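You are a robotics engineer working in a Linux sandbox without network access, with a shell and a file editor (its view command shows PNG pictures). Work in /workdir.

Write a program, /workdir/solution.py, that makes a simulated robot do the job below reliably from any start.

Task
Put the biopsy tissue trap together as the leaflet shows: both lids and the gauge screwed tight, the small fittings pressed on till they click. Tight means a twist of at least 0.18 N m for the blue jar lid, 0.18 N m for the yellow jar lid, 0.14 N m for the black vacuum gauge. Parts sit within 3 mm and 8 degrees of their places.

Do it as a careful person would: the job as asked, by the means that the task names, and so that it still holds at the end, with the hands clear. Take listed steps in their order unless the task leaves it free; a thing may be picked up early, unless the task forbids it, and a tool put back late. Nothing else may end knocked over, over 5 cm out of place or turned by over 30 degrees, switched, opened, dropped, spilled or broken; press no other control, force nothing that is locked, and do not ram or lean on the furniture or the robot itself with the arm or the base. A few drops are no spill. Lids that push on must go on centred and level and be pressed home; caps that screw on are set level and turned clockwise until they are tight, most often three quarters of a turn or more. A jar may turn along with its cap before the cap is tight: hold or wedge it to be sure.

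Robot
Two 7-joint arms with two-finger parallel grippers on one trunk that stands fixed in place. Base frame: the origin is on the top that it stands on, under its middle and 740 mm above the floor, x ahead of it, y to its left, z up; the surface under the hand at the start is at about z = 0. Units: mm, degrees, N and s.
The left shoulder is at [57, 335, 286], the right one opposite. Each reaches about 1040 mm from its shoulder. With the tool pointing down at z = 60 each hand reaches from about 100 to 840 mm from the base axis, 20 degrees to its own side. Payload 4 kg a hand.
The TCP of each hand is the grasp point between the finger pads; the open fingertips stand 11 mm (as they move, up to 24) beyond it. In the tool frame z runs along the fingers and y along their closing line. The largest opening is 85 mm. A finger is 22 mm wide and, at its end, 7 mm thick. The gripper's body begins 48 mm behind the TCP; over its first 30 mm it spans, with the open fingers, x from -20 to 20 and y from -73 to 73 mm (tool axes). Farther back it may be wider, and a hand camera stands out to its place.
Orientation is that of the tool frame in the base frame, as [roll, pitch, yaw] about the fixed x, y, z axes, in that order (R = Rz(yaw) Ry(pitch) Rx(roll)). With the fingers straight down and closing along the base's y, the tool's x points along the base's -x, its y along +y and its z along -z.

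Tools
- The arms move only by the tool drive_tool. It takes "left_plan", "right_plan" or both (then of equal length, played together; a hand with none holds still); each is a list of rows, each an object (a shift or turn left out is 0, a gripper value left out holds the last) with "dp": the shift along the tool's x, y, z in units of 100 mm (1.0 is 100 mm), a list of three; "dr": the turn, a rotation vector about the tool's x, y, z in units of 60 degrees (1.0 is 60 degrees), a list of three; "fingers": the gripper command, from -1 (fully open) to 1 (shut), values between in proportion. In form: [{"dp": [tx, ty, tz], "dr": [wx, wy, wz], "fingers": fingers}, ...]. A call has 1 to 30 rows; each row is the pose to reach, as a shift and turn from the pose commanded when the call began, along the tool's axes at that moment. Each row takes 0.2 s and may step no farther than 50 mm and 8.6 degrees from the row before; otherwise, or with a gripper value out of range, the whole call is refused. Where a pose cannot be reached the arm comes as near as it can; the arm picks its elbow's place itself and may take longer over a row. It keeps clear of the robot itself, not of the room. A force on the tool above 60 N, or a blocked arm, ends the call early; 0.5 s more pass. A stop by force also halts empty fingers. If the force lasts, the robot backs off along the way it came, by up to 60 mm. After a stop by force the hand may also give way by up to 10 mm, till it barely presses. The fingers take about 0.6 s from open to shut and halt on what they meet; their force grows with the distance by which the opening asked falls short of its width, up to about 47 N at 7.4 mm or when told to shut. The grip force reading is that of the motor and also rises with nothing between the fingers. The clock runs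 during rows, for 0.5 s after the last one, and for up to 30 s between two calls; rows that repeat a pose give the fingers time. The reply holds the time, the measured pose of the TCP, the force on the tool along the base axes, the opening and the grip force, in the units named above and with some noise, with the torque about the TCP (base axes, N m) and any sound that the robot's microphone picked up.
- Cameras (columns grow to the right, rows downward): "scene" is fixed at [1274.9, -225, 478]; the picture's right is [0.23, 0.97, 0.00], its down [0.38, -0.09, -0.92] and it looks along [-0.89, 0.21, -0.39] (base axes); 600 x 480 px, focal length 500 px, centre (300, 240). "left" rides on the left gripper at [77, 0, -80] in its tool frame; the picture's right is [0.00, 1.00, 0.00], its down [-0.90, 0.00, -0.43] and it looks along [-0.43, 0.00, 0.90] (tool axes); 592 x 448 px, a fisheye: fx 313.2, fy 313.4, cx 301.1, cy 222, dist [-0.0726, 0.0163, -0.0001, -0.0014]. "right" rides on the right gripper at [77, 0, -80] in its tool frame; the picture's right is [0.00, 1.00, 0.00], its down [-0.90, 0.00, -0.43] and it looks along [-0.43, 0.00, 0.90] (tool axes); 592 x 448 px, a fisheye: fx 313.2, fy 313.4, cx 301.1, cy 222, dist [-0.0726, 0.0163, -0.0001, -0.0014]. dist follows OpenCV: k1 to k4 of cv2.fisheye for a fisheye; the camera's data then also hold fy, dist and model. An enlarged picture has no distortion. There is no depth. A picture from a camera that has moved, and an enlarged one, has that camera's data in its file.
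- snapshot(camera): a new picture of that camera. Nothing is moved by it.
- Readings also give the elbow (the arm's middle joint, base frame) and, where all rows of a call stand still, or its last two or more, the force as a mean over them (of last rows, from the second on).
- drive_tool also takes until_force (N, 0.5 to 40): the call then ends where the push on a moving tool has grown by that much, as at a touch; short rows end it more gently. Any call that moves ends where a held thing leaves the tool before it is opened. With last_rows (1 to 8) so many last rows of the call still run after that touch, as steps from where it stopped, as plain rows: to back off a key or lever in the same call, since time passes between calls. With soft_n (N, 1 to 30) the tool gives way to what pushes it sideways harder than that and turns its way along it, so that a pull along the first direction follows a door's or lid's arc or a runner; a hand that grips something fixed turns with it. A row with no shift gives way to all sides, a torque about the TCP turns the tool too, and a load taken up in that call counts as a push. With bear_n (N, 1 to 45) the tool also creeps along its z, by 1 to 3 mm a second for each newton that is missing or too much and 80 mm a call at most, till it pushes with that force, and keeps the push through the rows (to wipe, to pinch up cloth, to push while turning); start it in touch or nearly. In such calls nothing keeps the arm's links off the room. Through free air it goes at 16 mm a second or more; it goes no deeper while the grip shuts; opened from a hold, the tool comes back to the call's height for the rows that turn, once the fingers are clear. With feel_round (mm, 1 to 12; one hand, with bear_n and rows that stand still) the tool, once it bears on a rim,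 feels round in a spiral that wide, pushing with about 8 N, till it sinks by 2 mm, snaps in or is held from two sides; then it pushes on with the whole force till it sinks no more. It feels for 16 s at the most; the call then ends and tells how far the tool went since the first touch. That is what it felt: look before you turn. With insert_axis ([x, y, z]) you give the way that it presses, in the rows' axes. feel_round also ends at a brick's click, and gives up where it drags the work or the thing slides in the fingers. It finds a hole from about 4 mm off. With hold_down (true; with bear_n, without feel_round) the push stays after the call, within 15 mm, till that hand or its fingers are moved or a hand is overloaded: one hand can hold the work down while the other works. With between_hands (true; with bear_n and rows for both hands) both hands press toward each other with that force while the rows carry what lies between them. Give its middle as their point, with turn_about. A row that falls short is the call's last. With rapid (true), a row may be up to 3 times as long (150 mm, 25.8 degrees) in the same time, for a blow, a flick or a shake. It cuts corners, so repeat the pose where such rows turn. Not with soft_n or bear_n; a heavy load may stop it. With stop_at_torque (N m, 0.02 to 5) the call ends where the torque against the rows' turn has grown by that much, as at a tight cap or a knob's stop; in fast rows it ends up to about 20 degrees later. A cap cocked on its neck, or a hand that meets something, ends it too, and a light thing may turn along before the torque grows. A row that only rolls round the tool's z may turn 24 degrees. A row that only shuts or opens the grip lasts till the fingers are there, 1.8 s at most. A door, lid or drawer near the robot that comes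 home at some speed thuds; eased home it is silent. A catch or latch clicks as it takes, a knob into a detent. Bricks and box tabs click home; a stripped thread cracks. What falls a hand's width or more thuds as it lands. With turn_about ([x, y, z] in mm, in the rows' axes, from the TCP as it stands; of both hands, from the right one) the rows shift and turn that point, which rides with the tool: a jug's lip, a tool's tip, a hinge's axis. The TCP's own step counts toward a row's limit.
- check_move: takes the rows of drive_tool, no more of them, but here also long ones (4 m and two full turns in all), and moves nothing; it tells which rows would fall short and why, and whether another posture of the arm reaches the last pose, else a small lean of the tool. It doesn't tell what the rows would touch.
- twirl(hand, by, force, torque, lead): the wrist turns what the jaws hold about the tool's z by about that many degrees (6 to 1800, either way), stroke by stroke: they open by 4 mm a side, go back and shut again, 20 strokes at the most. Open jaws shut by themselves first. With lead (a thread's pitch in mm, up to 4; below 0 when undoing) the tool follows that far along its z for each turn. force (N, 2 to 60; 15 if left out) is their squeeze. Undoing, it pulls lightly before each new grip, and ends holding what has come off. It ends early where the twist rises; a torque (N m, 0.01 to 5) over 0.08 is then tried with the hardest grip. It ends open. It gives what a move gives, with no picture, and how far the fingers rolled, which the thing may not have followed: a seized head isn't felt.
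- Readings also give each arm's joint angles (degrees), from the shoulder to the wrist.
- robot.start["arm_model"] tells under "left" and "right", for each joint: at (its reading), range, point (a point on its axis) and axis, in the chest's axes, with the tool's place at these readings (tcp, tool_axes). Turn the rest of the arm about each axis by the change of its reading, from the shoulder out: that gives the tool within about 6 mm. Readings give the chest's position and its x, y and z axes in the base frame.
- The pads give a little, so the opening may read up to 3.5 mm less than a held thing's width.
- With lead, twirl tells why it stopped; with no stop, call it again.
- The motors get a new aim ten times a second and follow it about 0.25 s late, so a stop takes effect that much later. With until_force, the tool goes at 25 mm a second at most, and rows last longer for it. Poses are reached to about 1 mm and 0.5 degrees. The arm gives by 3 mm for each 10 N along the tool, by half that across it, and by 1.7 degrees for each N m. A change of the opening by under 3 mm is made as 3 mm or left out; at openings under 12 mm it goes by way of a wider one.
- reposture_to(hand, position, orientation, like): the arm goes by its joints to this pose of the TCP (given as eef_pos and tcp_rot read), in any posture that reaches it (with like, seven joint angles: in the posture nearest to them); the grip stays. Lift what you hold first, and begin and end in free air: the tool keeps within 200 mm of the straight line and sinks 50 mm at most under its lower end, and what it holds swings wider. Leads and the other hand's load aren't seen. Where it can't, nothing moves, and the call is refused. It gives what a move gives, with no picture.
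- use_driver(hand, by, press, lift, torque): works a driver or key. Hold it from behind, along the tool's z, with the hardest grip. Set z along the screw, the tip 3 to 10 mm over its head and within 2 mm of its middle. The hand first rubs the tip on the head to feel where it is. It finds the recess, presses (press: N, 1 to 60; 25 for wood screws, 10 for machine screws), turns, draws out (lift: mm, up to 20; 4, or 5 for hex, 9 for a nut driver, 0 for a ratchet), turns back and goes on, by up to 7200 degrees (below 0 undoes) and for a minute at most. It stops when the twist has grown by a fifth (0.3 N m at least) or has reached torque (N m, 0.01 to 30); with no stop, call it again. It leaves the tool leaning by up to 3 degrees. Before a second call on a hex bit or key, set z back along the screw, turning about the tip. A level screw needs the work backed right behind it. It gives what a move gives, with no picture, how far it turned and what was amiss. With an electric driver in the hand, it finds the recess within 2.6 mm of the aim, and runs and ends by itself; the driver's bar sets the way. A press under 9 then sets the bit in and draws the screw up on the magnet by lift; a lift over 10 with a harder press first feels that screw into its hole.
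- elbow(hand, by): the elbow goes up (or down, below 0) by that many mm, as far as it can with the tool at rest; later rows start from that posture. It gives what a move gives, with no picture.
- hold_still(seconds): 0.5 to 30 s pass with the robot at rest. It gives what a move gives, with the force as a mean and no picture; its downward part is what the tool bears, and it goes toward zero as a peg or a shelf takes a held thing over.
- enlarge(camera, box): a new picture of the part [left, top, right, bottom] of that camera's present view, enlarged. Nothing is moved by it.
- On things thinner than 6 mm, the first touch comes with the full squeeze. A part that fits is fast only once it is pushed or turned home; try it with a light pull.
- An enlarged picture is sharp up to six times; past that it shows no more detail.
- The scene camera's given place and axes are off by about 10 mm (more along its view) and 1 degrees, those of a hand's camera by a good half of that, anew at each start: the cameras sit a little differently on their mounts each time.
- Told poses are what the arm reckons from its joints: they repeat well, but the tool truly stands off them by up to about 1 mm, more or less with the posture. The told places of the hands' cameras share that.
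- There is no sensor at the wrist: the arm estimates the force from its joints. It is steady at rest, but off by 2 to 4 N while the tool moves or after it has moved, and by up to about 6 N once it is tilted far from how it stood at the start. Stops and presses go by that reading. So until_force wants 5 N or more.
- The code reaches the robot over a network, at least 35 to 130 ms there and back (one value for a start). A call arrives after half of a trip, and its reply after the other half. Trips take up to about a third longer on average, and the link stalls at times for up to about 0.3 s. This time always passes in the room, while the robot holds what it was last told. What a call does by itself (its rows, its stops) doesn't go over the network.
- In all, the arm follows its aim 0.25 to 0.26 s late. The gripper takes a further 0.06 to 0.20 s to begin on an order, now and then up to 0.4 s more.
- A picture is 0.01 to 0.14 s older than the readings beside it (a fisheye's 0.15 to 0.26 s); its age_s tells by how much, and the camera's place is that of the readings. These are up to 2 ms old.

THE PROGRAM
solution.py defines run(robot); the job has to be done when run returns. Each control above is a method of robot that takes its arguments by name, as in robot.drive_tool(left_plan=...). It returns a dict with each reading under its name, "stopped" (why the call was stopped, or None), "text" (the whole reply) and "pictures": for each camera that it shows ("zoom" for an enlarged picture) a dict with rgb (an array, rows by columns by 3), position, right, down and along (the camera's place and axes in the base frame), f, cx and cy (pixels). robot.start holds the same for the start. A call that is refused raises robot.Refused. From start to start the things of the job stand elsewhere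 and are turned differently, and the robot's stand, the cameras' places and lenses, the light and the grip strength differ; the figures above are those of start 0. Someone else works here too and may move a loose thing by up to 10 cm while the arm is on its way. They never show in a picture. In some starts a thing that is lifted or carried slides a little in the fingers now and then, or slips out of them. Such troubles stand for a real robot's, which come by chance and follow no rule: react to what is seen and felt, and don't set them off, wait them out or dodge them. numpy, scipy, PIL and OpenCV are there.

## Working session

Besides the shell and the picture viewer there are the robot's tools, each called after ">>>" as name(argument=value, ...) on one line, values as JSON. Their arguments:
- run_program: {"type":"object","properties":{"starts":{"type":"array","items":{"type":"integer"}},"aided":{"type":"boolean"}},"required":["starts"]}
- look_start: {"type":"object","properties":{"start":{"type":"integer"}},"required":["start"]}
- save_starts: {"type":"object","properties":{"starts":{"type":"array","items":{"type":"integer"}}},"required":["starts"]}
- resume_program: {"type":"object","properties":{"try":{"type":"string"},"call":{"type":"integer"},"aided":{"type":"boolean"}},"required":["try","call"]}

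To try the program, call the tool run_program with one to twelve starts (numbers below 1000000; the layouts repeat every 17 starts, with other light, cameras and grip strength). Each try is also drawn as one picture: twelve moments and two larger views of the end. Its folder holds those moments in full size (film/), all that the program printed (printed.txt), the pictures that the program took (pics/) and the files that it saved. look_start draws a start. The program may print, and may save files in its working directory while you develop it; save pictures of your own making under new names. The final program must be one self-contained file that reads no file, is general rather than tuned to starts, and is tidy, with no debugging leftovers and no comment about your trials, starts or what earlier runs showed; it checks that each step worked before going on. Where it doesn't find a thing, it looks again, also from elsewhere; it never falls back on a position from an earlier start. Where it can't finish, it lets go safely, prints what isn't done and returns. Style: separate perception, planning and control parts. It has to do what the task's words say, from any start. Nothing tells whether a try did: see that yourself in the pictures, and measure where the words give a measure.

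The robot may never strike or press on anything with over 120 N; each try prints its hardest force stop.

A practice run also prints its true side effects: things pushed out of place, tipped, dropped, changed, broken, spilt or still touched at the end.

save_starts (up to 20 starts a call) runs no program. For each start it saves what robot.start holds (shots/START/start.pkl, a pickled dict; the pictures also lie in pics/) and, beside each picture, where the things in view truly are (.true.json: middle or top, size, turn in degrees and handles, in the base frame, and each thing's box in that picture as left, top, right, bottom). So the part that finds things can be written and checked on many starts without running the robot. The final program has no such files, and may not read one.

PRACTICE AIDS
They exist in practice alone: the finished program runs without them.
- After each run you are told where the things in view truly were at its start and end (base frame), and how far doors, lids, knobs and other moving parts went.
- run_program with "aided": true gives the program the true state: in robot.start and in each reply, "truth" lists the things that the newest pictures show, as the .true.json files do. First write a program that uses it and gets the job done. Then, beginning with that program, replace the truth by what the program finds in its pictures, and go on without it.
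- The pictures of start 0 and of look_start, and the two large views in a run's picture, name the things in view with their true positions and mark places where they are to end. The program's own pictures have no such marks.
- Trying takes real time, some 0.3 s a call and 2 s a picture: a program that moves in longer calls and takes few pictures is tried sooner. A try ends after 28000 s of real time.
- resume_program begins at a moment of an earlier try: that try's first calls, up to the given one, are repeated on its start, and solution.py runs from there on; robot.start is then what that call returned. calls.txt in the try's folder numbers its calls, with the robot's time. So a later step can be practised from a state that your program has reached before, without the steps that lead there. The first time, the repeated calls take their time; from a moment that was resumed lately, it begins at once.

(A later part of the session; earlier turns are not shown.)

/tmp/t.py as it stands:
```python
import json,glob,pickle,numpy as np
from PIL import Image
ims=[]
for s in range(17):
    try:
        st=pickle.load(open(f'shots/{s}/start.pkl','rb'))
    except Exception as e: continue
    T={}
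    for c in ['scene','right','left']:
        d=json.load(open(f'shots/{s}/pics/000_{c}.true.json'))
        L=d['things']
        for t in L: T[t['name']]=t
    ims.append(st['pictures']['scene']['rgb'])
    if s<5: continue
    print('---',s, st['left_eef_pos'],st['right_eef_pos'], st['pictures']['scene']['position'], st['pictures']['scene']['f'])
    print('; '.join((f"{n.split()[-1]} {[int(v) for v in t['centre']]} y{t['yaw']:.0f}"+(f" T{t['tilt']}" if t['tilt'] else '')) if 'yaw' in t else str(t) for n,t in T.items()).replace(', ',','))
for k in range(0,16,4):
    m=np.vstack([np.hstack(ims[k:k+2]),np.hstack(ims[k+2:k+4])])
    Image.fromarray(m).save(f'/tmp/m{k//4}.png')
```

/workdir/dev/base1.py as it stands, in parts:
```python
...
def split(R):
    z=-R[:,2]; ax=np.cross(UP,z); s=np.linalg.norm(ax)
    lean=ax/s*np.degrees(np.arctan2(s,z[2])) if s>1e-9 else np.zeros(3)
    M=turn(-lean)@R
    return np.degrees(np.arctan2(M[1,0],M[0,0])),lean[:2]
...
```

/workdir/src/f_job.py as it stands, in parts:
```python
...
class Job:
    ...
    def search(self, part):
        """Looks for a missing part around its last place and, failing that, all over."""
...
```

```bash
cd /workdir && cat > /tmp/l1.py <<'E'
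import re,glob,os,numpy as np
num=lambda s:[float(x) for x in s.split()]
for f in sorted(glob.glob('/workdir/runs/0[34]*/log.txt')):
    run=f.split('/')[-2]
    if run[:3] not in('034','035','036','037','048'): continue
    L=open(f).read().split('\n')
    for i,l in enumerate(L):
        m=re.search(r'insert (\w+ lid) (\w+) foot-seat \[(.*?)\]',l)
        if not m: continue
        j=i
        while 'centre' not in L[j]: j-=1
        rows=[]
        for k in range(j-1,i):
            q=re.search(r'    [lr] (\d+) (\{.*?\})? ?\[(.*?)\] F \[(.*?)\]',L[k])
            if q: rows.append((q.group(2) or '',num(q.group(3)),num(q.group(4))))
        d=num(m.group(3)); off=np.array(d)-rows[-1][1]
        t=j
        while ' take ' not in L[t]: t-=1
        h=j
        while ' held ' not in L[h]: h-=1
        nxt=next((x for x in L[i:] if 'mounted' in x or 'insert' in x and x!=l),'')
        tilt=re.search(r'tilt [\d.]+/(\d+)',nxt)
        s=' '.join(f"{'W' if r[0]=='{'+chr(39)+'bear_n'+chr(39)+': 7}' else 'S' if 'round' in r[0] else 'f' if 'until' in r[0] else 'b'}{r[1][2]+off[2]:.1f}@{r[2][2]:.0f}" for r in rows[1:])
        print(run,m.group(1)[0],re.search(r'(left|right)',L[t]).group(1)[0],re.search(r'lean (\d+)',L[t]).group(1).rjust(2),'ez',num(re.search(r'err \[(.*?)\]',L[h]).group(1))[2] if 'err' in L[h] else '',m.group(2)[0],s,'xy',d[:2],'T',tilt and tilt.group(1))
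E
python3 /tmp/l1.py
```

```text
034_start36 b l  0 ez -0.1 T f7.9@1 W7.9@7 xy [0.5, -0.7] T 0
034_start37 b r  0 ez 0.5 T f7.8@6 W7.7@7 xy [0.8, 0.4] T 0
034_start37 y l  0 ez 0.9 T f7.7@1 W7.5@9 xy [0.9, -1.1] T 0
034_start45 b r  0 ez 0.6 T f9.5@-1 W7.1@7 xy [0.0, 0.8] T 0
034_start45 y r  0 ez 0.3 T f6.9@2 W6.8@7 xy [0.0, -0.3] T 0
035_start51 b r  0 ez -0.1 T f9.1@-0 W7.5@6 xy [0.4, -0.0] T 0
035_start51 y r  0 ez 0.7 T f10.1@1 W9.8@7 f9.2@12 xy [1.4, 0.9] T 0
035_start52 b r  0 ez -0.2 T f7.2@8 W7.3@7 xy [-0.6, 0.7] T 0
035_start52 y r  0 ez 0.5 T f10.3@2 W9.9@7 S7.4@9 b7.7@2 xy [-1.9, -1.1] T 0
035_start53 b l  0 ez 0.8 T f7.3@5 W7.3@7 xy [-0.0, 0.0] T 0
035_start53 y l  0 ez 1.1 T f6.9@5 W6.8@8 xy [-0.1, 0.4] T 0
035_start54 b r  0 ez 0.6 T f7.4@3 W7.3@8 xy [-0.4, 0.4] T 0
035_start54 y l 10 ez -0.0 T f7.2@5 W7.1@7 xy [0.6, -0.4] T 0
035_start55 b r  0 ez 0.6 T f6.6@4 W6.5@8 xy [0.5, -0.4] T 0
035_start55 y r  0 ez 1.0 T f10.7@2 W10.0@6 S6.9@7 b7.1@2 xy [-1.0, -1.1] T 0
035_start56 b r  0 ez 0.6 T f7.3@5 W7.2@7 xy [-0.5, -0.3] T 0
035_start56 y r  0 ez 0.8 T f6.4@5 W6.4@7 xy [-0.0, 1.0] T 0
035_start57 b r  0 ez 0.6 T f7.1@5 W7.1@7 xy [0.9, 0.3] T 0
035_start57 y r  0 ez 0.6 T f7.0@5 W7.0@6 xy [0.6, 0.1] T 0
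035_start58 b r  0 ez 0.1 T f7.3@5 W7.2@7 xy [0.2, 0.1] T 0
035_start58 y l  0 ez 0.9 T f7.3@4 W7.2@7 xy [0.4, 0.3] T 0
037_start59 b r  0 ez 0.4 T f7.1@4 W7.1@7 xy [0.4, 0.1] T 0
037_start59 y r  0 ez 0.6 T f7.6@5 W7.6@6 xy [1.6, 1.1] T 0
037_start60 b r  0 ez 0.3 T f9.2@-1 W6.9@6 xy [0.1, 0.6] T 0
037_start60 y r  0 ez 0.4 T f6.9@4 W6.9@6 xy [-0.1, 0.6] T 0
037_start61 b r  0 ez 0.2 T f7.2@4 W7.2@6 xy [-0.1, 0.8] T 0
037_start61 y r  0 ez 0.4 T f7.6@4 W7.6@8 xy [0.2, 0.4] T 0
037_start62 b r  0 ez -0.0 T f7.0@6 W7.0@8 xy [-0.4, -0.2] T 0
037_start62 y r  0 ez 0.4 T f6.7@4 W6.7@7 xy [-0.2, 0.0] T 0
037_start63 b r  0 ez 0.6 T f6.6@4 W6.6@7 xy [0.2, 0.4] T 0
037_start63 y r  0 ez 0.9 T f8.7@0 W6.9@7 xy [0.7, 0.3] T 0
037_start64 b r  0 ez 0.2 T f8.0@1 W7.8@7 xy [-0.3, 0.1] T 0
037_start64 y r  0 ez 0.4 T f9.9@1 W9.5@6 f9.4@10 xy [1.5, 0.8] T 0
037_start65 b r  0 ez 0.6 T f8.7@4 W8.5@6 xy [1.9, 1.2] T 0
037_start65 y l  0 ez 0.5 T f10.3@2 W9.8@7 S8.4@7 b8.5@1 xy [0.9, -3.3] T 0
037_start66 b r  0 ez 0.0 T f7.8@2 W7.7@7 xy [-0.1, -0.1] T 0
037_start66 y r 10 ez -0.2 T f7.2@4 W7.1@6 xy [1.0, 0.6] T 0
037_start68 b r  0 ez 0.4 T f10.2@0 W10.1@8 S7.8@5 b7.9@2 xy [0.5, -0.0] T 0
037_start68 y r  0 ez -0.1 T f10.6@1 W7.9@6 xy [0.7, -0.0] T 0
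048_start78 b r  0 ez 1.3 T f10.4@0 W9.9@7 S7.6@8 b7.7@2 xy [-2.1, -0.3] T 0
048_start78 y r  0 ez 0.7 T f9.9@1 W9.6@6 f9.3@12 xy [0.5, 1.5] T 31
048_start78 y l  0 ez 2.5 F f13.3@4 W13.2@9 S12.7@8 b12.9@3 b14.8@2 xy [-2.0, -2.7] T None
048_start78 y l  0 ez 1.8 F f12.3@2 W12.2@8 S12.0@8 b11.9@5 b15.4@-0 xy [-2.0, -3.7] T None
048_start78 y l  0 ez 2.3 T f11.3@0 W9.2@9 f9.1@13 xy [0.3, 1.7] T 0
048_start83 b r  0 ez 0.0 T f7.1@6 W7.1@6 xy [0.1, -0.2] T 0
048_start83 y r 10 ez 0.8 T f6.9@6 W6.9@7 xy [0.7, 0.5] T 0
048_start84 b r  0 ez 0.7 T f7.4@5 W7.4@6 xy [0.0, -0.3] T 0
048_start84 y r  0 ez 0.4 T f10.1@-0 W9.7@8 f9.5@14 xy [1.2, 1.7] T 0
048_start85 b r  0 ez 0.5 T f9.3@-0 W6.9@8 xy [0.2, 0.4] T 0
048_start85 y r  0 ez 0.5 T f10.5@0 W9.4@6 f8.6@12 xy [0.5, 1.9] T 0
048_start86 b r  0 ez 0.0 T f7.1@3 W7.1@8 xy [0.6, -0.5] T 0
048_start86 y r  0 ez 0.3 T f9.9@0 W9.5@5 f9.4@11 xy [2.2, 1.9] T 0
048_start87 b l 10 ez 0.5 T f9.7@-1 W7.0@7 xy [0.9, -1.0] T 0
048_start87 y l  0 ez -0.0 T f6.8@1 W6.5@7 xy [0.1, -0.3] T 0
048_start88 b r  0 ez 0.9 T f6.8@1 W6.6@7 xy [1.2, -0.0] T 0
048_start88 y r 10 ez 1.0 F f10.2@0 W10.0@7 S9.7@7 b10.0@3 b14.8@-1 xy [-2.8, 2.1] T None
048_start88 y r 10 ez 1.6 F f10.5@-0 W10.1@6 S9.9@7 b10.2@3 b15.1@-2 xy [-3.9, 2.1] T None
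048_start88 y r 10 ez 0.9 F f10.3@-1 W10.1@7 S10.3@6 b10.0@2 b14.1@-2 xy [-0.2, 5.5] T None
048_start88 y l  0 ez 0.9 T f10.0@1 W9.6@8 f9.2@13 xy [1.1, -0.5] T 0
048_start89 b r  0 ez 0.4 T f10.2@1 W9.8@7 S7.5@8 b7.6@0 xy [-1.3, -0.0] T 0
048_start89 y r  0 ez 0.4 T f10.1@2 W9.9@6 S7.4@6 b7.8@1 xy [-1.5, -1.6] T 0
048_start90 b r  0 ez -0.2 T f7.0@1 W7.0@7 xy [0.2, -0.2] T 0
048_start90 y r  0 ez 1.0 T f7.1@3 W7.1@6 xy [1.0, 0.2] T 0
048_start91 b r  0 ez 0.3 T f7.8@2 W7.8@6 xy [-0.1, 0.0] T 0
048_start91 y r  0 ez 0.4 T f10.6@2 W10.2@7 S7.5@10 b7.9@1 xy [0.1, -0.0] T 0
```

```bash
cd /workdir; ls; wc -l src/*.py; cat build.sh; ls runs | tail -20
```

```text
__pycache__
build.sh
dev
pics
runs
shots
solution.py
src
start0
   253 src/a_geometry.py
   174 src/b_models.py
   658 src/c_perception.py
   546 src/d_planning.py
   229 src/e_control.py
   568 src/f_job.py
   142 src/z_debug.py
    13 src/z_exp.py
  2583 total
#!/bin/sh
# build.sh [debug [exp]]
cd /workdir; cat src/[a-y]_*.py > solution.py
for t in "$@"; do cat src/z_$t.py >> solution.py; done
python3 -m py_compile solution.py && wc -l solution.py
038_start66
040_start66
041_start66
042_start66
043_start66
044_start66
045_start66
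046_start66
047_start66
048_start78
048_start83
048_start84
048_start85
048_start86
048_start87
048_start88
048_start89
048_start90
048_start91
049_start88
```

```bash
cd /workdir; cat src/d_planning.py
```

```text
# ======================================================================================
# Planning
# ======================================================================================

UPPER_ARM, FOREARM, HAND = 420.8, 314.3, 309.5
CAMERA_AT = np.array([77.0, 0.0, -80.0])
LEFT, RIGHT = 1, -1
OPEN = 85.0
HIGH = 380.0     # a height at which the hands are well above everything on the table
SIDEWAYS = 62.0  # the lean from which on a hand counts as coming from the side
CAP_PLAY = 12.0  # how much wider than a cap the fingers open between two strokes
SAG = 50.0       # how far the elbow may sink below its planned place
WINDING = 30.0   # the length of a stroke beside the hand that holds the jar


def shoulder(side):
    return SHOULDER * [1, side, 1]


def tool_pose(point, yaw, pitch=0.0, roll=0.0):
    """The tool pointing down with its camera toward `yaw`; a positive pitch lifts the camera."""
    return Pose(turn(z=yaw) @ np.diag([1.0, -1, -1]) @ turn(y=pitch) @ turn(x=roll), point)


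def station(side, x, y):
    """The pose from which a hand's camera looks down on a place; y counts toward its own side."""
    axes = tool_pose((0, 0, 0), 0, 10)
    return axes.shifted(np.array([x, side * y, 470.0]) - axes @ CAMERA_AT)


def parked(side):
    """Where a hand waits while the other one is at work."""
    return station(side, 420, 400)


def yaw_and_lean(pose):
    """Splits the tool's orientation into a yaw and a following lean about a level axis."""
    axis = np.cross(UP, -pose.axis)
    lean = unit(axis) * np.degrees(np.arctan2(norm(axis), -pose.axis[2]))
    return bearing((turn(*-lean) @ pose.R)[:, 0]), lean


def fingertips(opening):
    """How far the fingertips stand beyond the TCP."""
    return np.sqrt(57.15 ** 2 - (opening / 2 - 5.5) ** 2) - 32.9


def finger_blocks(opening):
    half, tip = opening / 2, fingertips(opening)
    return [block for side in (-1, 1) for block in (
        Block((-12, 12), (side * (half - 0.5), side * (half + 15)), (tip - 38, tip + 1)),
        Block((-20, 20), (side * half, side * (half + 33)), (tip - 60, tip - 37)))]


@lru_cache
def hand_spheres(opening):
    """Spheres (x, y, z, radius) in the tool's frame that make up the hand, and its fingers."""
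    half, tip = opening / 2, fingertips(opening)
    fingers = [(9, half + 2, tip - 2, 2), (9, half + 5, tip - 2, 2),
               (3, half + 3.5, tip - 3.5, 3.5), (7.5, half + 4.5, tip - 7, 4),
               (9.5, half + 4, tip - 15, 2), (9.5, half + 4, tip - 27, 2)]
    fingers += [(4.5, half + 7, tip - back, 7.2) for back in (13, 22, 31)]
    links = [(6, half + 10, tip - 42, 9), (6, half + 25, tip - 51, 9), (12, half + 4, tip - 48, 8),
             (12, half / 2 + 7, -62, 9), (0, max(half + 28, 46), -56, 13), (0, 56, -76, 17),
             (0, 22, -82, 26)]
    body = [(0, 0, -112, 42), (0, 0, -145, 46), (0, 0, -185, 47), (0, 0, -225, 47),
            (0, 0, -265, 48), (0, 0, -HAND, 55), (82, 0, -92, 22), (55, 0, -110, 15),
            (-47, 0, -83, 18), (-47, 0, -104, 18), (62, 26, -146, 29), (62, -26, -146, 29)]
    mirrors = lattice([-1, 1], [-1, 1], [1], [1])[:, None]
    return (np.vstack([np.unique((links * mirrors).reshape(-1, 4), axis=0), body]),
            (fingers * mirrors).reshape(-1, 4))


def posture(side, pose):
    """The joint angles that reach a pose with the elbow up, and the elbow's place.

    The wrist is bent down for a hand that comes from above, and up for one that comes sideways.
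    """
    reach = pose.p - HAND * pose.axis - shoulder(side)
    cosine = (reach @ reach - UPPER_ARM ** 2 - FOREARM ** 2) / (2 * UPPER_ARM * FOREARM)
    bend = np.arccos(np.clip(cosine, -1, 1))
    lift = (np.arctan2(norm(reach[:2]), reach[2])
            - np.arctan2(FOREARM * np.sin(bend), UPPER_ARM + FOREARM * np.cos(bend)))
    swing, (lift, bend) = turn(z=bearing(reach)), np.degrees([lift, bend])
    wrist = (swing @ turn(y=lift + bend)).T @ pose.R @ np.diag([-1.0, -1, 1])
    way = -1 if pose.tilt < 180 - SIDEWAYS else 1
    joints = [-side * bearing(reach), lift, 0.0, bend, side * bearing(way * wrist[:, 2]),
              way * np.degrees(np.arccos(np.clip(wrist[2, 2], -1, 1))),
              side * bearing(way * wrist[2] * [-1, 1, 1])]
    return np.array(joints), shoulder(side) + UPPER_ARM * (swing @ turn(y=lift))[:, 2]


def arm_spheres(side, pose, opening):
    """Spheres in the base frame that make up a whole arm; those of the fingers come last."""
    elbow, wrist = posture(side, pose)[1] - SAG * UP, pose.p - HAND * pose.axis
    links = np.r_[np.linspace(shoulder(side), elbow, 10)[3:], np.linspace(elbow, wrist, 6)[1:-1]]
    hand = np.vstack(hand_spheres(opening))
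    return np.r_[np.c_[links, np.full(len(links), 50.0)], np.c_[pose @ hand[:, :3], hand[:, 3]]]


def strain(side, pose):
    """Zero for a comfortable pose, more near the joints' ends, infinite beyond reach."""
    joints = posture(side, pose)[0]
    swing, (bend, twist, flex, roll) = joints[0], np.abs(joints[3:])
    excess = np.array([(swing - 35) / 60, (55 - bend) / 35, (bend - 125) / 17, (twist - 80) / 60,
                       (35 - flex) / 23, (flex - 100) / 13, (roll - 100) / 45])
    return np.inf if excess.max() > 1 else 6 * np.sum(np.maximum(excess, 0) ** 2)


@dataclass
class Option:
    """A pose that one hand could take, with its opening and what speaks against it."""

    side: int
    pose: Pose
    opening: float
    cost: float = 0.0
    then: Pose = None   # the pose that the part at hand is to be left in
    width: float = 0.0  # of what the fingers shut on


class Planner:
    """Chooses poses and routes that keep a hand, and what it holds, off the known things."""

    ROOMY = 22.0

    def __init__(self, scene, without=(), load=None, hold=None):
        """`load` has the points of a held part; `hold` is the option that the other hand keeps."""
        self.scene, self.tree = scene, cKDTree(scene.points(without), balanced_tree=False)
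        self.load = np.zeros((0, 3)) if load is None else load[::max(1, len(load) // 70)]
        self.other_arm = {side: arm_spheres(-side, parked(-side), OPEN) + [0, 0, 0, 15]
                          for side in (LEFT, RIGHT)}
        if hold:
            self.other_arm[-hold.side] = arm_spheres(hold.side, hold.pose, hold.width)

    def clearance(self, side, poses, opening, grazing=False):
        """Per pose, the smallest gap; when `grazing`, the fingers may come near the table."""
        spheres = np.array([np.r_[arm_spheres(side, pose, opening),
                                  np.pad(pose @ self.load, ((0, 0), (0, 1)))] for pose in poses])
        centres, radii = spheres[..., :3], spheres[0, :, 3]
        gaps = np.empty(centres.shape[:2])
        for group in (radii < 10, radii >= 10):
            gaps[:, group] = self.tree.query(
                centres[:, group], distance_upper_bound=radii[group].max() + self.ROOMY)[0]
        other = self.other_arm[side]
        apart = cdist(centres.reshape(-1, 3), other[:, :3]) - other[:, 3]
        gaps = np.minimum(gaps, apart.min(1).reshape(gaps.shape))
        counted = slice(-len(hand_spheres(opening)[1]) - len(self.load) if grazing else None)
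        gaps[:, counted] = np.minimum(gaps[:, counted], centres[:, counted, 2] - TRAY_FLOOR)
        return np.minimum((gaps - radii).min(1), self.ROOMY)

    def choose(self, options, least=2.5, approach=(), accept=lambda option: True):
        """The best option that is in reach and clear, as are its poses `approach` farther back."""
        ranked = [(option.cost + strain(option.side, option.pose), option) for option in options]
        best, best_cost = None, np.inf
        for cost, option in sorted(ranked, key=lambda entry: entry[0]):
            if cost + 45 / self.ROOMY >= best_cost:
                break
            poses = [option.pose] + [backed(option.pose, way) for way in approach]
            gap = self.clearance(option.side, poses, option.opening, grazing=True).min()
            if (gap >= least and cost + 45 / gap < best_cost
                    and strain(option.side, poses[-1]) < np.inf and accept(option)):
                best, best_cost = option, cost + 45 / gap
        return best

    def route(self, side, start, goal, opening):
        """Poses from start to goal that pass low over whatever is in the way."""
        best = self._over_things(side, arc(side, start, goal), opening)
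        if best[0] < 0.7:
            inner = min(start.p, goal.p, key=lambda point: norm(point[:2]))
            hub = inner + 130 * heading(np.clip(bearing(inner), -45, 45))
            stops = [start, Pose(start.R, hub), Pose(goal.R, hub), goal]
            path = [pose for a, b in zip(stops, stops[1:]) for pose in arc(side, a, b)]
            best = max(best, self._over_things(side, path, opening), key=lambda entry: entry[0])
        return best[1]

    def _over_things(self, side, path, opening):
        """Lifts a path where needed; gives the share of the wanted gap that it keeps, and it."""
        way = progress(path, 1.0)
        first, last = np.maximum(self.clearance(side, [path[0], path[-1]], opening), 4) - 0.5
        wanted = np.minimum(np.minimum(first + 0.3 * way, last + 0.3 * (way[-1] - way)),
                            self.ROOMY - 0.5)
        lifts = np.zeros(len(path))
        for k, pose in enumerate(path[1:-1], 1):
            widest = -np.inf
            for lift in np.arange(0, 400 - pose.p[2], 12):
                bend, _, flex = posture(side, pose.raised(lift))[0][3:6]
                if lift and (bend < 15 or flex > 112):
                    break
                gap = self.clearance(side, [pose.raised(lift)], opening)[0]
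                if gap > widest + 1 or gap >= wanted[k]:
                    widest, lifts[k] = gap, lift
                if gap >= wanted[k]:
                    break
        heights = np.array([pose.p[2] for pose in path]) + lifts
        slope = np.maximum(np.abs(way - way[:, None]) - 30, 0)
        heights = (heights - 0.9 * slope).max(1)
        lifted = [pose.raised(height - pose.p[2]) for pose, height in zip(path, heights)]
        kept = (self.clearance(side, lifted, opening) / wanted).min()
        return kept, [lifted[0]] + lifted + [lifted[-1], path[-1]]

    def viewpoint(self, side, point, yaw, opening, distance=190.0, slant=6.0, spread_by=180):
        """A pose, with about that yaw, from which the hand's camera looks at a point."""
        options = []
        for twist, farther, off, pitch in lattice(np.arange(-spread_by, spread_by + 1, 20),
                                                  [0, 50, 120], [slant, slant + 17], [0, -15, 15]):
            axes = tool_pose((0, 0, 0), yaw + twist, pitch)
            aim = CAMERA_AT + (distance + farther) * turn(y=-off)[:, 2]
            cost = abs(twist) / 25 + farther / 25 + (off - slant) / 8 + abs(pitch) / 6
            options.append(Option(side, axes.shifted(point - axes @ aim), opening, cost))
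        screens = self.scene.screens() + [(block, Pose()) for block in TRUNK_SCREENS]
        probes = point + lattice([-12, 12], [-12, 12], [0])

        def in_sight(option):
            eye = option.pose @ CAMERA_AT
            return not any(solid.blocks(pose.inverse @ probes, pose.inverse @ eye).any()
                           for solid, pose in screens)

        best = self.choose(options, 12, accept=in_sight)
        return best and best.pose

    def free_places(self, near, room=42.0):
        """Places on the table or a tray with room around them, the nearest first.

        Those by the table's edge, from where a part might roll off, come late.
        """
        inland = Plan.depth(self.scene.table)
        places = Plan.cells.reshape(*Plan.size, 2)[::6, ::6][inland[::6, ::6] > room + 20]
        places = np.c_[places, [self.scene.floor(place) for place in places]]
        places = places[self.tree.query(places + 8 * UP)[0] > room]
        places = places[Plan.at(self.scene.open_cells(), places)]
        risk = np.maximum(140 - Plan.at(inland, places), 0) * (places[:, 2] == 0)
        return places[np.argsort(norm(places - near) + 4 * risk)]


def progress(path, lever):
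    """How far along a path each of its poses lies; a degree of turn counts as `lever` mm."""
    return np.cumsum([norm(b.p - a.p) + lever * norm(turn_of(a.R.T @ b.R))
                      for a, b in zip(path[:1] + path, path)])


def legs(path):
    """Cuts a path into legs within which the elbow cannot sink far."""
    numbered = zip(progress(path, 8.0) // 480, path)
    return [[pose for _, pose in leg] for _, leg in groupby(numbered, key=lambda entry: entry[0])]


def backed(pose, way):
    """The pose that the tool comes from: back along its axis and, if it leans, higher."""
    return pose.shifted(way * unit(UP - pose.axis))


def arc(side, start, goal):
    """Poses from start to goal on a curve about the shoulder, never across the wrist's end."""
    def polar(pose):
        radial = pose.p - shoulder(side)
        yaw, lean = yaw_and_lean(pose)
        swing = bearing(radial)
        return np.r_[swing, norm(radial[:2]), pose.p[2], wrap(yaw - swing), lean]

    first, last = polar(start), polar(goal)
    change = np.abs(last - first)
    count = int(np.ceil(max(norm(goal.p - start.p) / 25, (change[3] + norm(change[4:])) / 12, 1)))
    poses = []
    for swing, radius, height, twist, *lean in np.linspace(first, last, count + 1):
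        point = shoulder(side) * [1, 1, 0] + radius * heading(swing) + height * UP
        poses.append(tool_pose(point, swing + twist).turned(turn(*lean), point))
    return poses


def gripping(point, axes, width, overhang):
    """The tool, turned as `axes`, with its fingertips `overhang` beyond a point between them."""
    return Pose(axes.R, point + (overhang - fingertips(width)) * axes.axis)


def above(pose, openings, point, normal):
    """The pose, moved along a plane's normal just so far that the fingertips clear the plane."""
    corners = pose @ np.vstack([lattice([-11, 11], [-half - 7, half + 7], [fingertips(2 * half)])
                                for half in np.divide(openings, 2)])
    return pose.shifted(max(0.0, 1.6 - ((corners - point) @ normal).min()) * normal)


def openings(width):
    """Openings with which to come at something, each with its cost."""
    return [(min(width + 20, OPEN), 0.0), (width + 13, 1.5), (width + 8, 5.0)]


def grips(tool, width, cost, then=None):
    """The options of either hand to take something in that pose."""
    return [Option(side, tool, opening, cost + extra, then, width)
            for side in (LEFT, RIGHT) for opening, extra in openings(width)]


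def upright_grips(part, pose):
    """Ways to take a standing part from above."""
    if part.round:
        for yaw, pitch in lattice(np.arange(0, 360, 10), [0, -10, 10, -20, 20]):
            axes = tool_pose(pose.p, yaw, pitch)
            tool = gripping(pose @ (0, 0, part.tips + 5), axes, part.width, 5)
            yield from grips(above(tool, [part.width], pose.p, UP), part.width, abs(pitch) / 1.5)
        return
    leans = [0, -10, 10, -20, 20, -30, 30]
    for flip, along, pitch, roll in lattice([-90, 90], [0, -14, 14], leans, leans):
        axes = tool_pose(pose.p, flip, pitch, roll)
        tool = gripping(np.array([0, along, part.waist]), axes, part.width, part.waist - part.tips)
        yield from grips(pose @ tool, part.width, abs(along) / 3 + np.hypot(pitch, roll) / 3)


def leg_grips(part, pose, spot):
    """Ways to take the standing pipe by its leg over a spot, to pull it off there."""
    leg = np.array([0, 42 * np.sign((pose.inverse @ spot)[1]), 27])
    for flip, pitch, roll in lattice([-90, 90], [0, -10, 10, -20, 20], [0, -15, 15]):
        tool = gripping(leg, tool_pose(leg, flip, pitch, roll), part.width, 9)
        yield from grips(pose @ tool, part.width, abs(pitch) / 10 + abs(roll) / 2, pose)


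def righting_grips(part, pose, floor):
    """Ways to take a toppled part and turn it as near upright as one move can.

    The hand slants toward the part's top, so that it slants the other way afterwards.
    """
    angle = pose.tilt - min(rest.tilt for rest in part.rests if pose.tilt - rest.tilt < 105)
    for toward in range(0, 360, 20) if abs(pose.axis[2]) > 0.98 else [bearing(pose.axis)]:
        righted = pose.turned(turn(*angle * heading(toward - 90)), pose.p)
        for slant, flipped, along in lattice(np.arange(max(angle - 58, 0), 59, 3), [0, 1], [0, 4]):
            axes = tool_pose(pose.p, toward + 180 * flipped, slant if flipped else -slant)
            tool = gripping(pose @ (0, 0, part.waist + along), axes, part.width, 7)
            tool = above(tool, [part.width], floor * UP, UP)
            if righted.tilt < 20:
                tool = above(tool, [part.width], pose.p, pose.axis)
            yield from grips(tool, part.width, max(slant, angle - slant) / 8 + along / 2, righted)


def freeing_grips(part, pose, floor):
    """Ways to lift a toppled part out of a tight spot as it lies: across it, or by its ends."""
    toward, length = bearing(pose.axis), part.shape.height
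    across = [(flip, pitch, roll, pose @ (0, 0, part.waist + along), part.width, abs(along) / 2)
              for flip, pitch, roll, along in lattice(
                  [0, 180], np.arange(-24, 37, 12), [0, -7, 7, -14, 14], [0, 4, -5, -10])]
    by_ends = [(flip, pitch, 0, pose @ (0, 0, length / 2) + aside * heading(toward + 90), length,
                4 + abs(aside) / 2)
               for flip, pitch, aside in lattice([-90, 90], np.arange(-24, 37, 12), [0, -5, 5])]
    if length > 50 or abs(pose.axis[2]) > 0.2:
        by_ends = []
    for flip, pitch, roll, point, width, cost in across + by_ends:
        tool = gripping(point, tool_pose(point, toward + flip, pitch, roll), width, 7)
        for option in grips(tool, width, cost + abs(pitch) / 6 + abs(roll) / 2, pose):
            option.pose = above(tool, [width, option.opening], floor * UP, UP)
            if option.pose.p[2] - tool.p[2] < 5:
                yield option


def hover_height(part, pose, tool):
    """How far the tool has to back off for its fingertips to be well above a part."""
    lowest = min((tool @ (side, 0, fingertips(part.width)))[2] for side in (-11, 11))
    rise = (pose @ part.shape.points)[:, 2].max() + 14 - lowest
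    return max(rise / unit(UP - tool.axis)[2], 25.0)


def coaxial(part):
    """The names of the things right under a part on the trap, which the fingers come close to."""
    stacked = [name for name, other in PARTS.items() if other.seat[:2] == part.seat[:2]]
    return ["stand", *stacked, *part.carriers]


def plan_pick(scene, part, hand_costs):
    """How to take a loose part so that it can then be mounted, or else be put down better."""
    pose, snag = scene.loose[part.name], scene.snag(part)
    floor, planner = scene.floor(pose @ part.core), Planner(scene, [part.name])
    if snag and not part.round:
        kinds = [list(leg_grips(part, pose, snag[1]))]
    elif pose.tilt < 20:
        kinds = [list(upright_grips(part, pose))]
    else:
        kinds = [list(righting_grips(part, pose, floor)), list(freeing_grips(part, pose, floor))]

    def useful(option):
        held = option.pose.inverse @ pose
        if snag and not plan_steadying(scene, snag[0], option):
            return False
        if option.then is None:
            return plan_seat(scene, part, option.side, held) is not None
        return plan_put_down(scene, part, option.side, held, option.then) is not None

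    def clean(option):
        closing = np.linspace(option.width, option.opening, 4)[:-1]
        return all(planner.clearance(option.side, [option.pose], step, grazing=True)[0] > 0
                   for step in closing) and useful(option)

    for options in kinds:
        for option in options:
            option.cost += hand_costs[option.side]
    for least, accept in ((3.0, clean), (0.2, clean), (0.2, useful)):
        for options in kinds:
            best = planner.choose(options, least, approach=(12, 28, 50), accept=accept)
            if best:
                return best
    raise Trouble(f"there is no way to take the {part.name}")


def plan_put_down(scene, part, side, held, rest):
    """How to set a held part down, tilted as `rest` is, in a free place not far from there."""
    def next_grip(pose):
        axes = tool_pose(pose.p, bearing(pose.axis), -40 * (pose.tilt > 20))
        return gripping(pose @ part.core, axes, part.width, 0)

    def handy(option):
        tool = next_grip(option.then)
        return option.then.tilt < 20 or (strain(side, tool) < 3 and planner.clearance(
            side, [tool], option.opening, grazing=True)[0] > 8)

    planner, tried = Planner(scene, [part.name]), []
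    opening = min(np.ptp((held @ part.shape.points)[:, 1]) + 16, OPEN)
    near = 0.7 * rest.p + 0.3 * (shoulder(side) + 430 * heading(-15 * side))
    for place in planner.free_places(near):
        if len(tried) < 30 and all(norm(place - other) > 70 for other in tried):
            tried.append(place)
            poses = [set_down(part, pose, place) for pose in spun(rest, place, range(0, 360, 20))]
            options = [Option(side, pose @ held.inverse, opening, 0.0, pose)
                       for pose in poses]
            options = [option for option in options if strain(side, option.pose) < 4]
            best = planner.choose(options, approach=(20, 50), accept=handy)
            if best:
                return best
    return None


def plan_seat(scene, part, side, held):
    """How to hold a part where it is let go of on the trap; None if there is no way."""
    poses = [scene.stand @ Pose(turn(z=spin), (*part.seat[:2], part.lowest))
             for spin in (range(0, 360, 10) if part.round else (90, 270))]
    options = [Option(side, pose @ held.inverse, opening, cost, pose)
               for pose in poses for opening, cost in openings(part.width)]
    return Planner(scene, coaxial(part)).choose(options, approach=(20, 45))


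def plan_lookout(scene, part, held, option):
    """A pose a little short of an option, from which the camera sees past the held part."""
    load, lift = held @ part.shape.points, part.entry - part.lowest
    planner = Planner(scene, load=load)
    mouth = option.then.raised(lift) @ part.shape.points[part.shape.points[:, 2] < 1.5][::5]
    in_the_way = np.vstack([load, hand_spheres(part.width)[1][:, :3]])
    best = []
    for rise, back, aside in lattice([28, 42, 60, 85], [0, 15, 30, 45, 60], [0, -25, 25]):
        shift = option.pose.R @ [-back, aside, 0] * [1, 1, 0]
        tool = option.pose.raised(lift + rise).shifted(shift)
        rays = unit(tool.inverse @ mouth - CAMERA_AT)
        hidden = (norm(np.cross((in_the_way - CAMERA_AT)[:, None], rays)).min(0) < 3).mean()
        tight = max(10 - planner.clearance(option.side, [tool], part.width)[0], 0)
        best.append((rise + back + 1.5 * abs(aside) + 150 * hidden + 40 * tight, tool))
    return min(best, key=lambda entry: entry[0])[1]


def plan_stroke(scene, part, side):
    """The yaw at which a hand best starts to turn a cap, and how far it can turn it at once."""
    point = scene.stand @ part.seat + (part.tips + fingertips(part.width) - 4) * UP
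    yaws = bearing(point - shoulder(side)) + np.arange(135, -136, -5)
    poses = [tool_pose(point, yaw) for yaw in yaws]
    gaps = Planner(scene, coaxial(part)).clearance(side, poses, part.width + CAP_PLAY, grazing=True)
    free = (gaps > 3.5) & np.isfinite([strain(side, pose) for pose in poses])
    edges = np.flatnonzero(np.diff(np.r_[False, free, False])).reshape(-1, 2)
    first, after = max(edges, key=lambda run: run[1] - run[0], default=(0, 1))
    return yaws[first], yaws[first] - yaws[after - 1]


def windings(part, hold):
    """Ways for the free hand to start a stroke on a lid: over the other's fingers, leaning away."""
    axis = hold.then.p * [1, 1, 0]
    for twist, pitch in lattice([0, -8, 8], [-20, -25, -32, 30, 35]):
        yaw = bearing(hold.pose.axis) + 180 * (pitch > 0) + WINDING / 2 + twist
        tool = gripping(axis + (part.seat[2] + 13) * UP, tool_pose(axis, yaw, pitch), part.width, 5)
        yield Option(-hold.side, tool, part.width + CAP_PLAY, abs(pitch) / 15 + abs(twist) / 2)


def plan_winding(scene, part, hold):
    """Where the free hand starts a stroke on a lid whose jar is held; None if there is no way."""
    planner = Planner(scene, coaxial(part), hold=hold)

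    def can_turn(option):
        poses = [option.pose.turned(turn(z=-WINDING * share), hold.then.p) for share in (0.5, 1)]
        return (strain(option.side, poses[-1]) < np.inf
                and planner.clearance(option.side, poses, option.opening).min() >= 5)

    best = planner.choose(windings(part, hold), 5, approach=(20, 45), accept=can_turn)
    return best and best.pose


def way_down(hold):
    """The poses through which a hand comes down to the side of a jar."""
    hover = backed(hold.pose, 70)
    return [hover.raised(rise) for rise in np.linspace(HIGH - hover.p[2], 0, 8)]


def plan_hold(scene, part, tried):
    """How a hand can hold the jar under a lid from the side, unlike the holds `tried`, or None."""
    lid, width = scene.stand @ scene.mounted[part.name], PARTS[part.carriers[0]].width
    planner, options = Planner(scene), []
    for side, yaw, pitch, height in lattice([LEFT, RIGHT], np.arange(0, 360, 5), [70, 65],
                                            np.arange(35, part.seat[2] - 18, 6.5)):
        point = np.r_[lid.p[:2], height]
        tool = gripping(point, tool_pose(point, yaw, pitch), width, 4)
        fresh = all(other.side != side or other.pose.axis @ tool.axis < 0.92 for other in tried)
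        if fresh and strain(side, tool) < np.inf:
            hold = Option(int(side), tool, OPEN, then=lid, width=width)
            turner = min(way.cost + strain(way.side, way.pose) for way in windings(part, hold))
            options += [replace(hold, opening=opening, cost=cost + height / 10 + turner)
                        for opening, cost in openings(part.width)[:2]]

    def workable(hold):
        return (planner.clearance(hold.side, way_down(hold), hold.opening).min() > 12
                and all(strain(hold.side, pose) < np.inf for pose in way_down(hold))
                and plan_winding(scene, part, hold))

    return planner.choose(options, 4, approach=(20, 45), accept=workable)


def plan_steadying(scene, tray, grip):
    """Where the free hand's shut fingertips can press a tray down near a grip; or None."""
    options = []
    for x, y in lattice(np.arange(-90, 91, 10), np.arange(-120, 121, 10)):
        point = tray @ (x, y, TRAY_FLOOR + 3)
        away = (point - grip.pose.p) * [1, 1, 0]
        for yaw, lean in lattice(np.arange(0, 360, 30), [0, 10, 20]) if norm(away) < 110 else []:
            axes = tool_pose(point, yaw).turned(turn(*lean * heading(bearing(away) + 90)), point)
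            options.append(Option(-grip.side, gripping(point, axes, 0, 0), 0,
                                  norm(away) / 3 + lean / 10))
    best = Planner(scene, hold=grip).choose(options, 10, approach=(20, 45))
    return best and best.pose


def plan_push(scene, part, side, top, yaw):
    """The pose, with about that yaw, in which the shut fingertips touch the top of a fitting."""
    options = [Option(side, tool_pose(top + fingertips(0) * UP, yaw + twist), 0, abs(twist) / 60)
               for twist in range(-180, 180, 10)]
    best = Planner(scene, coaxial(part)).choose(options, approach=(20, 45))
    if best is None:
        raise Trouble(f"there is no room to press the {part.name}")
    return best.pose


def set_down(part, pose, place):
    """The part, turned as in that pose, resting with its core over a place."""
    lowest = (pose @ part.shape.points)[:, 2].min()
    return pose.shifted(place - np.r_[(pose @ part.core)[:2], lowest])
```

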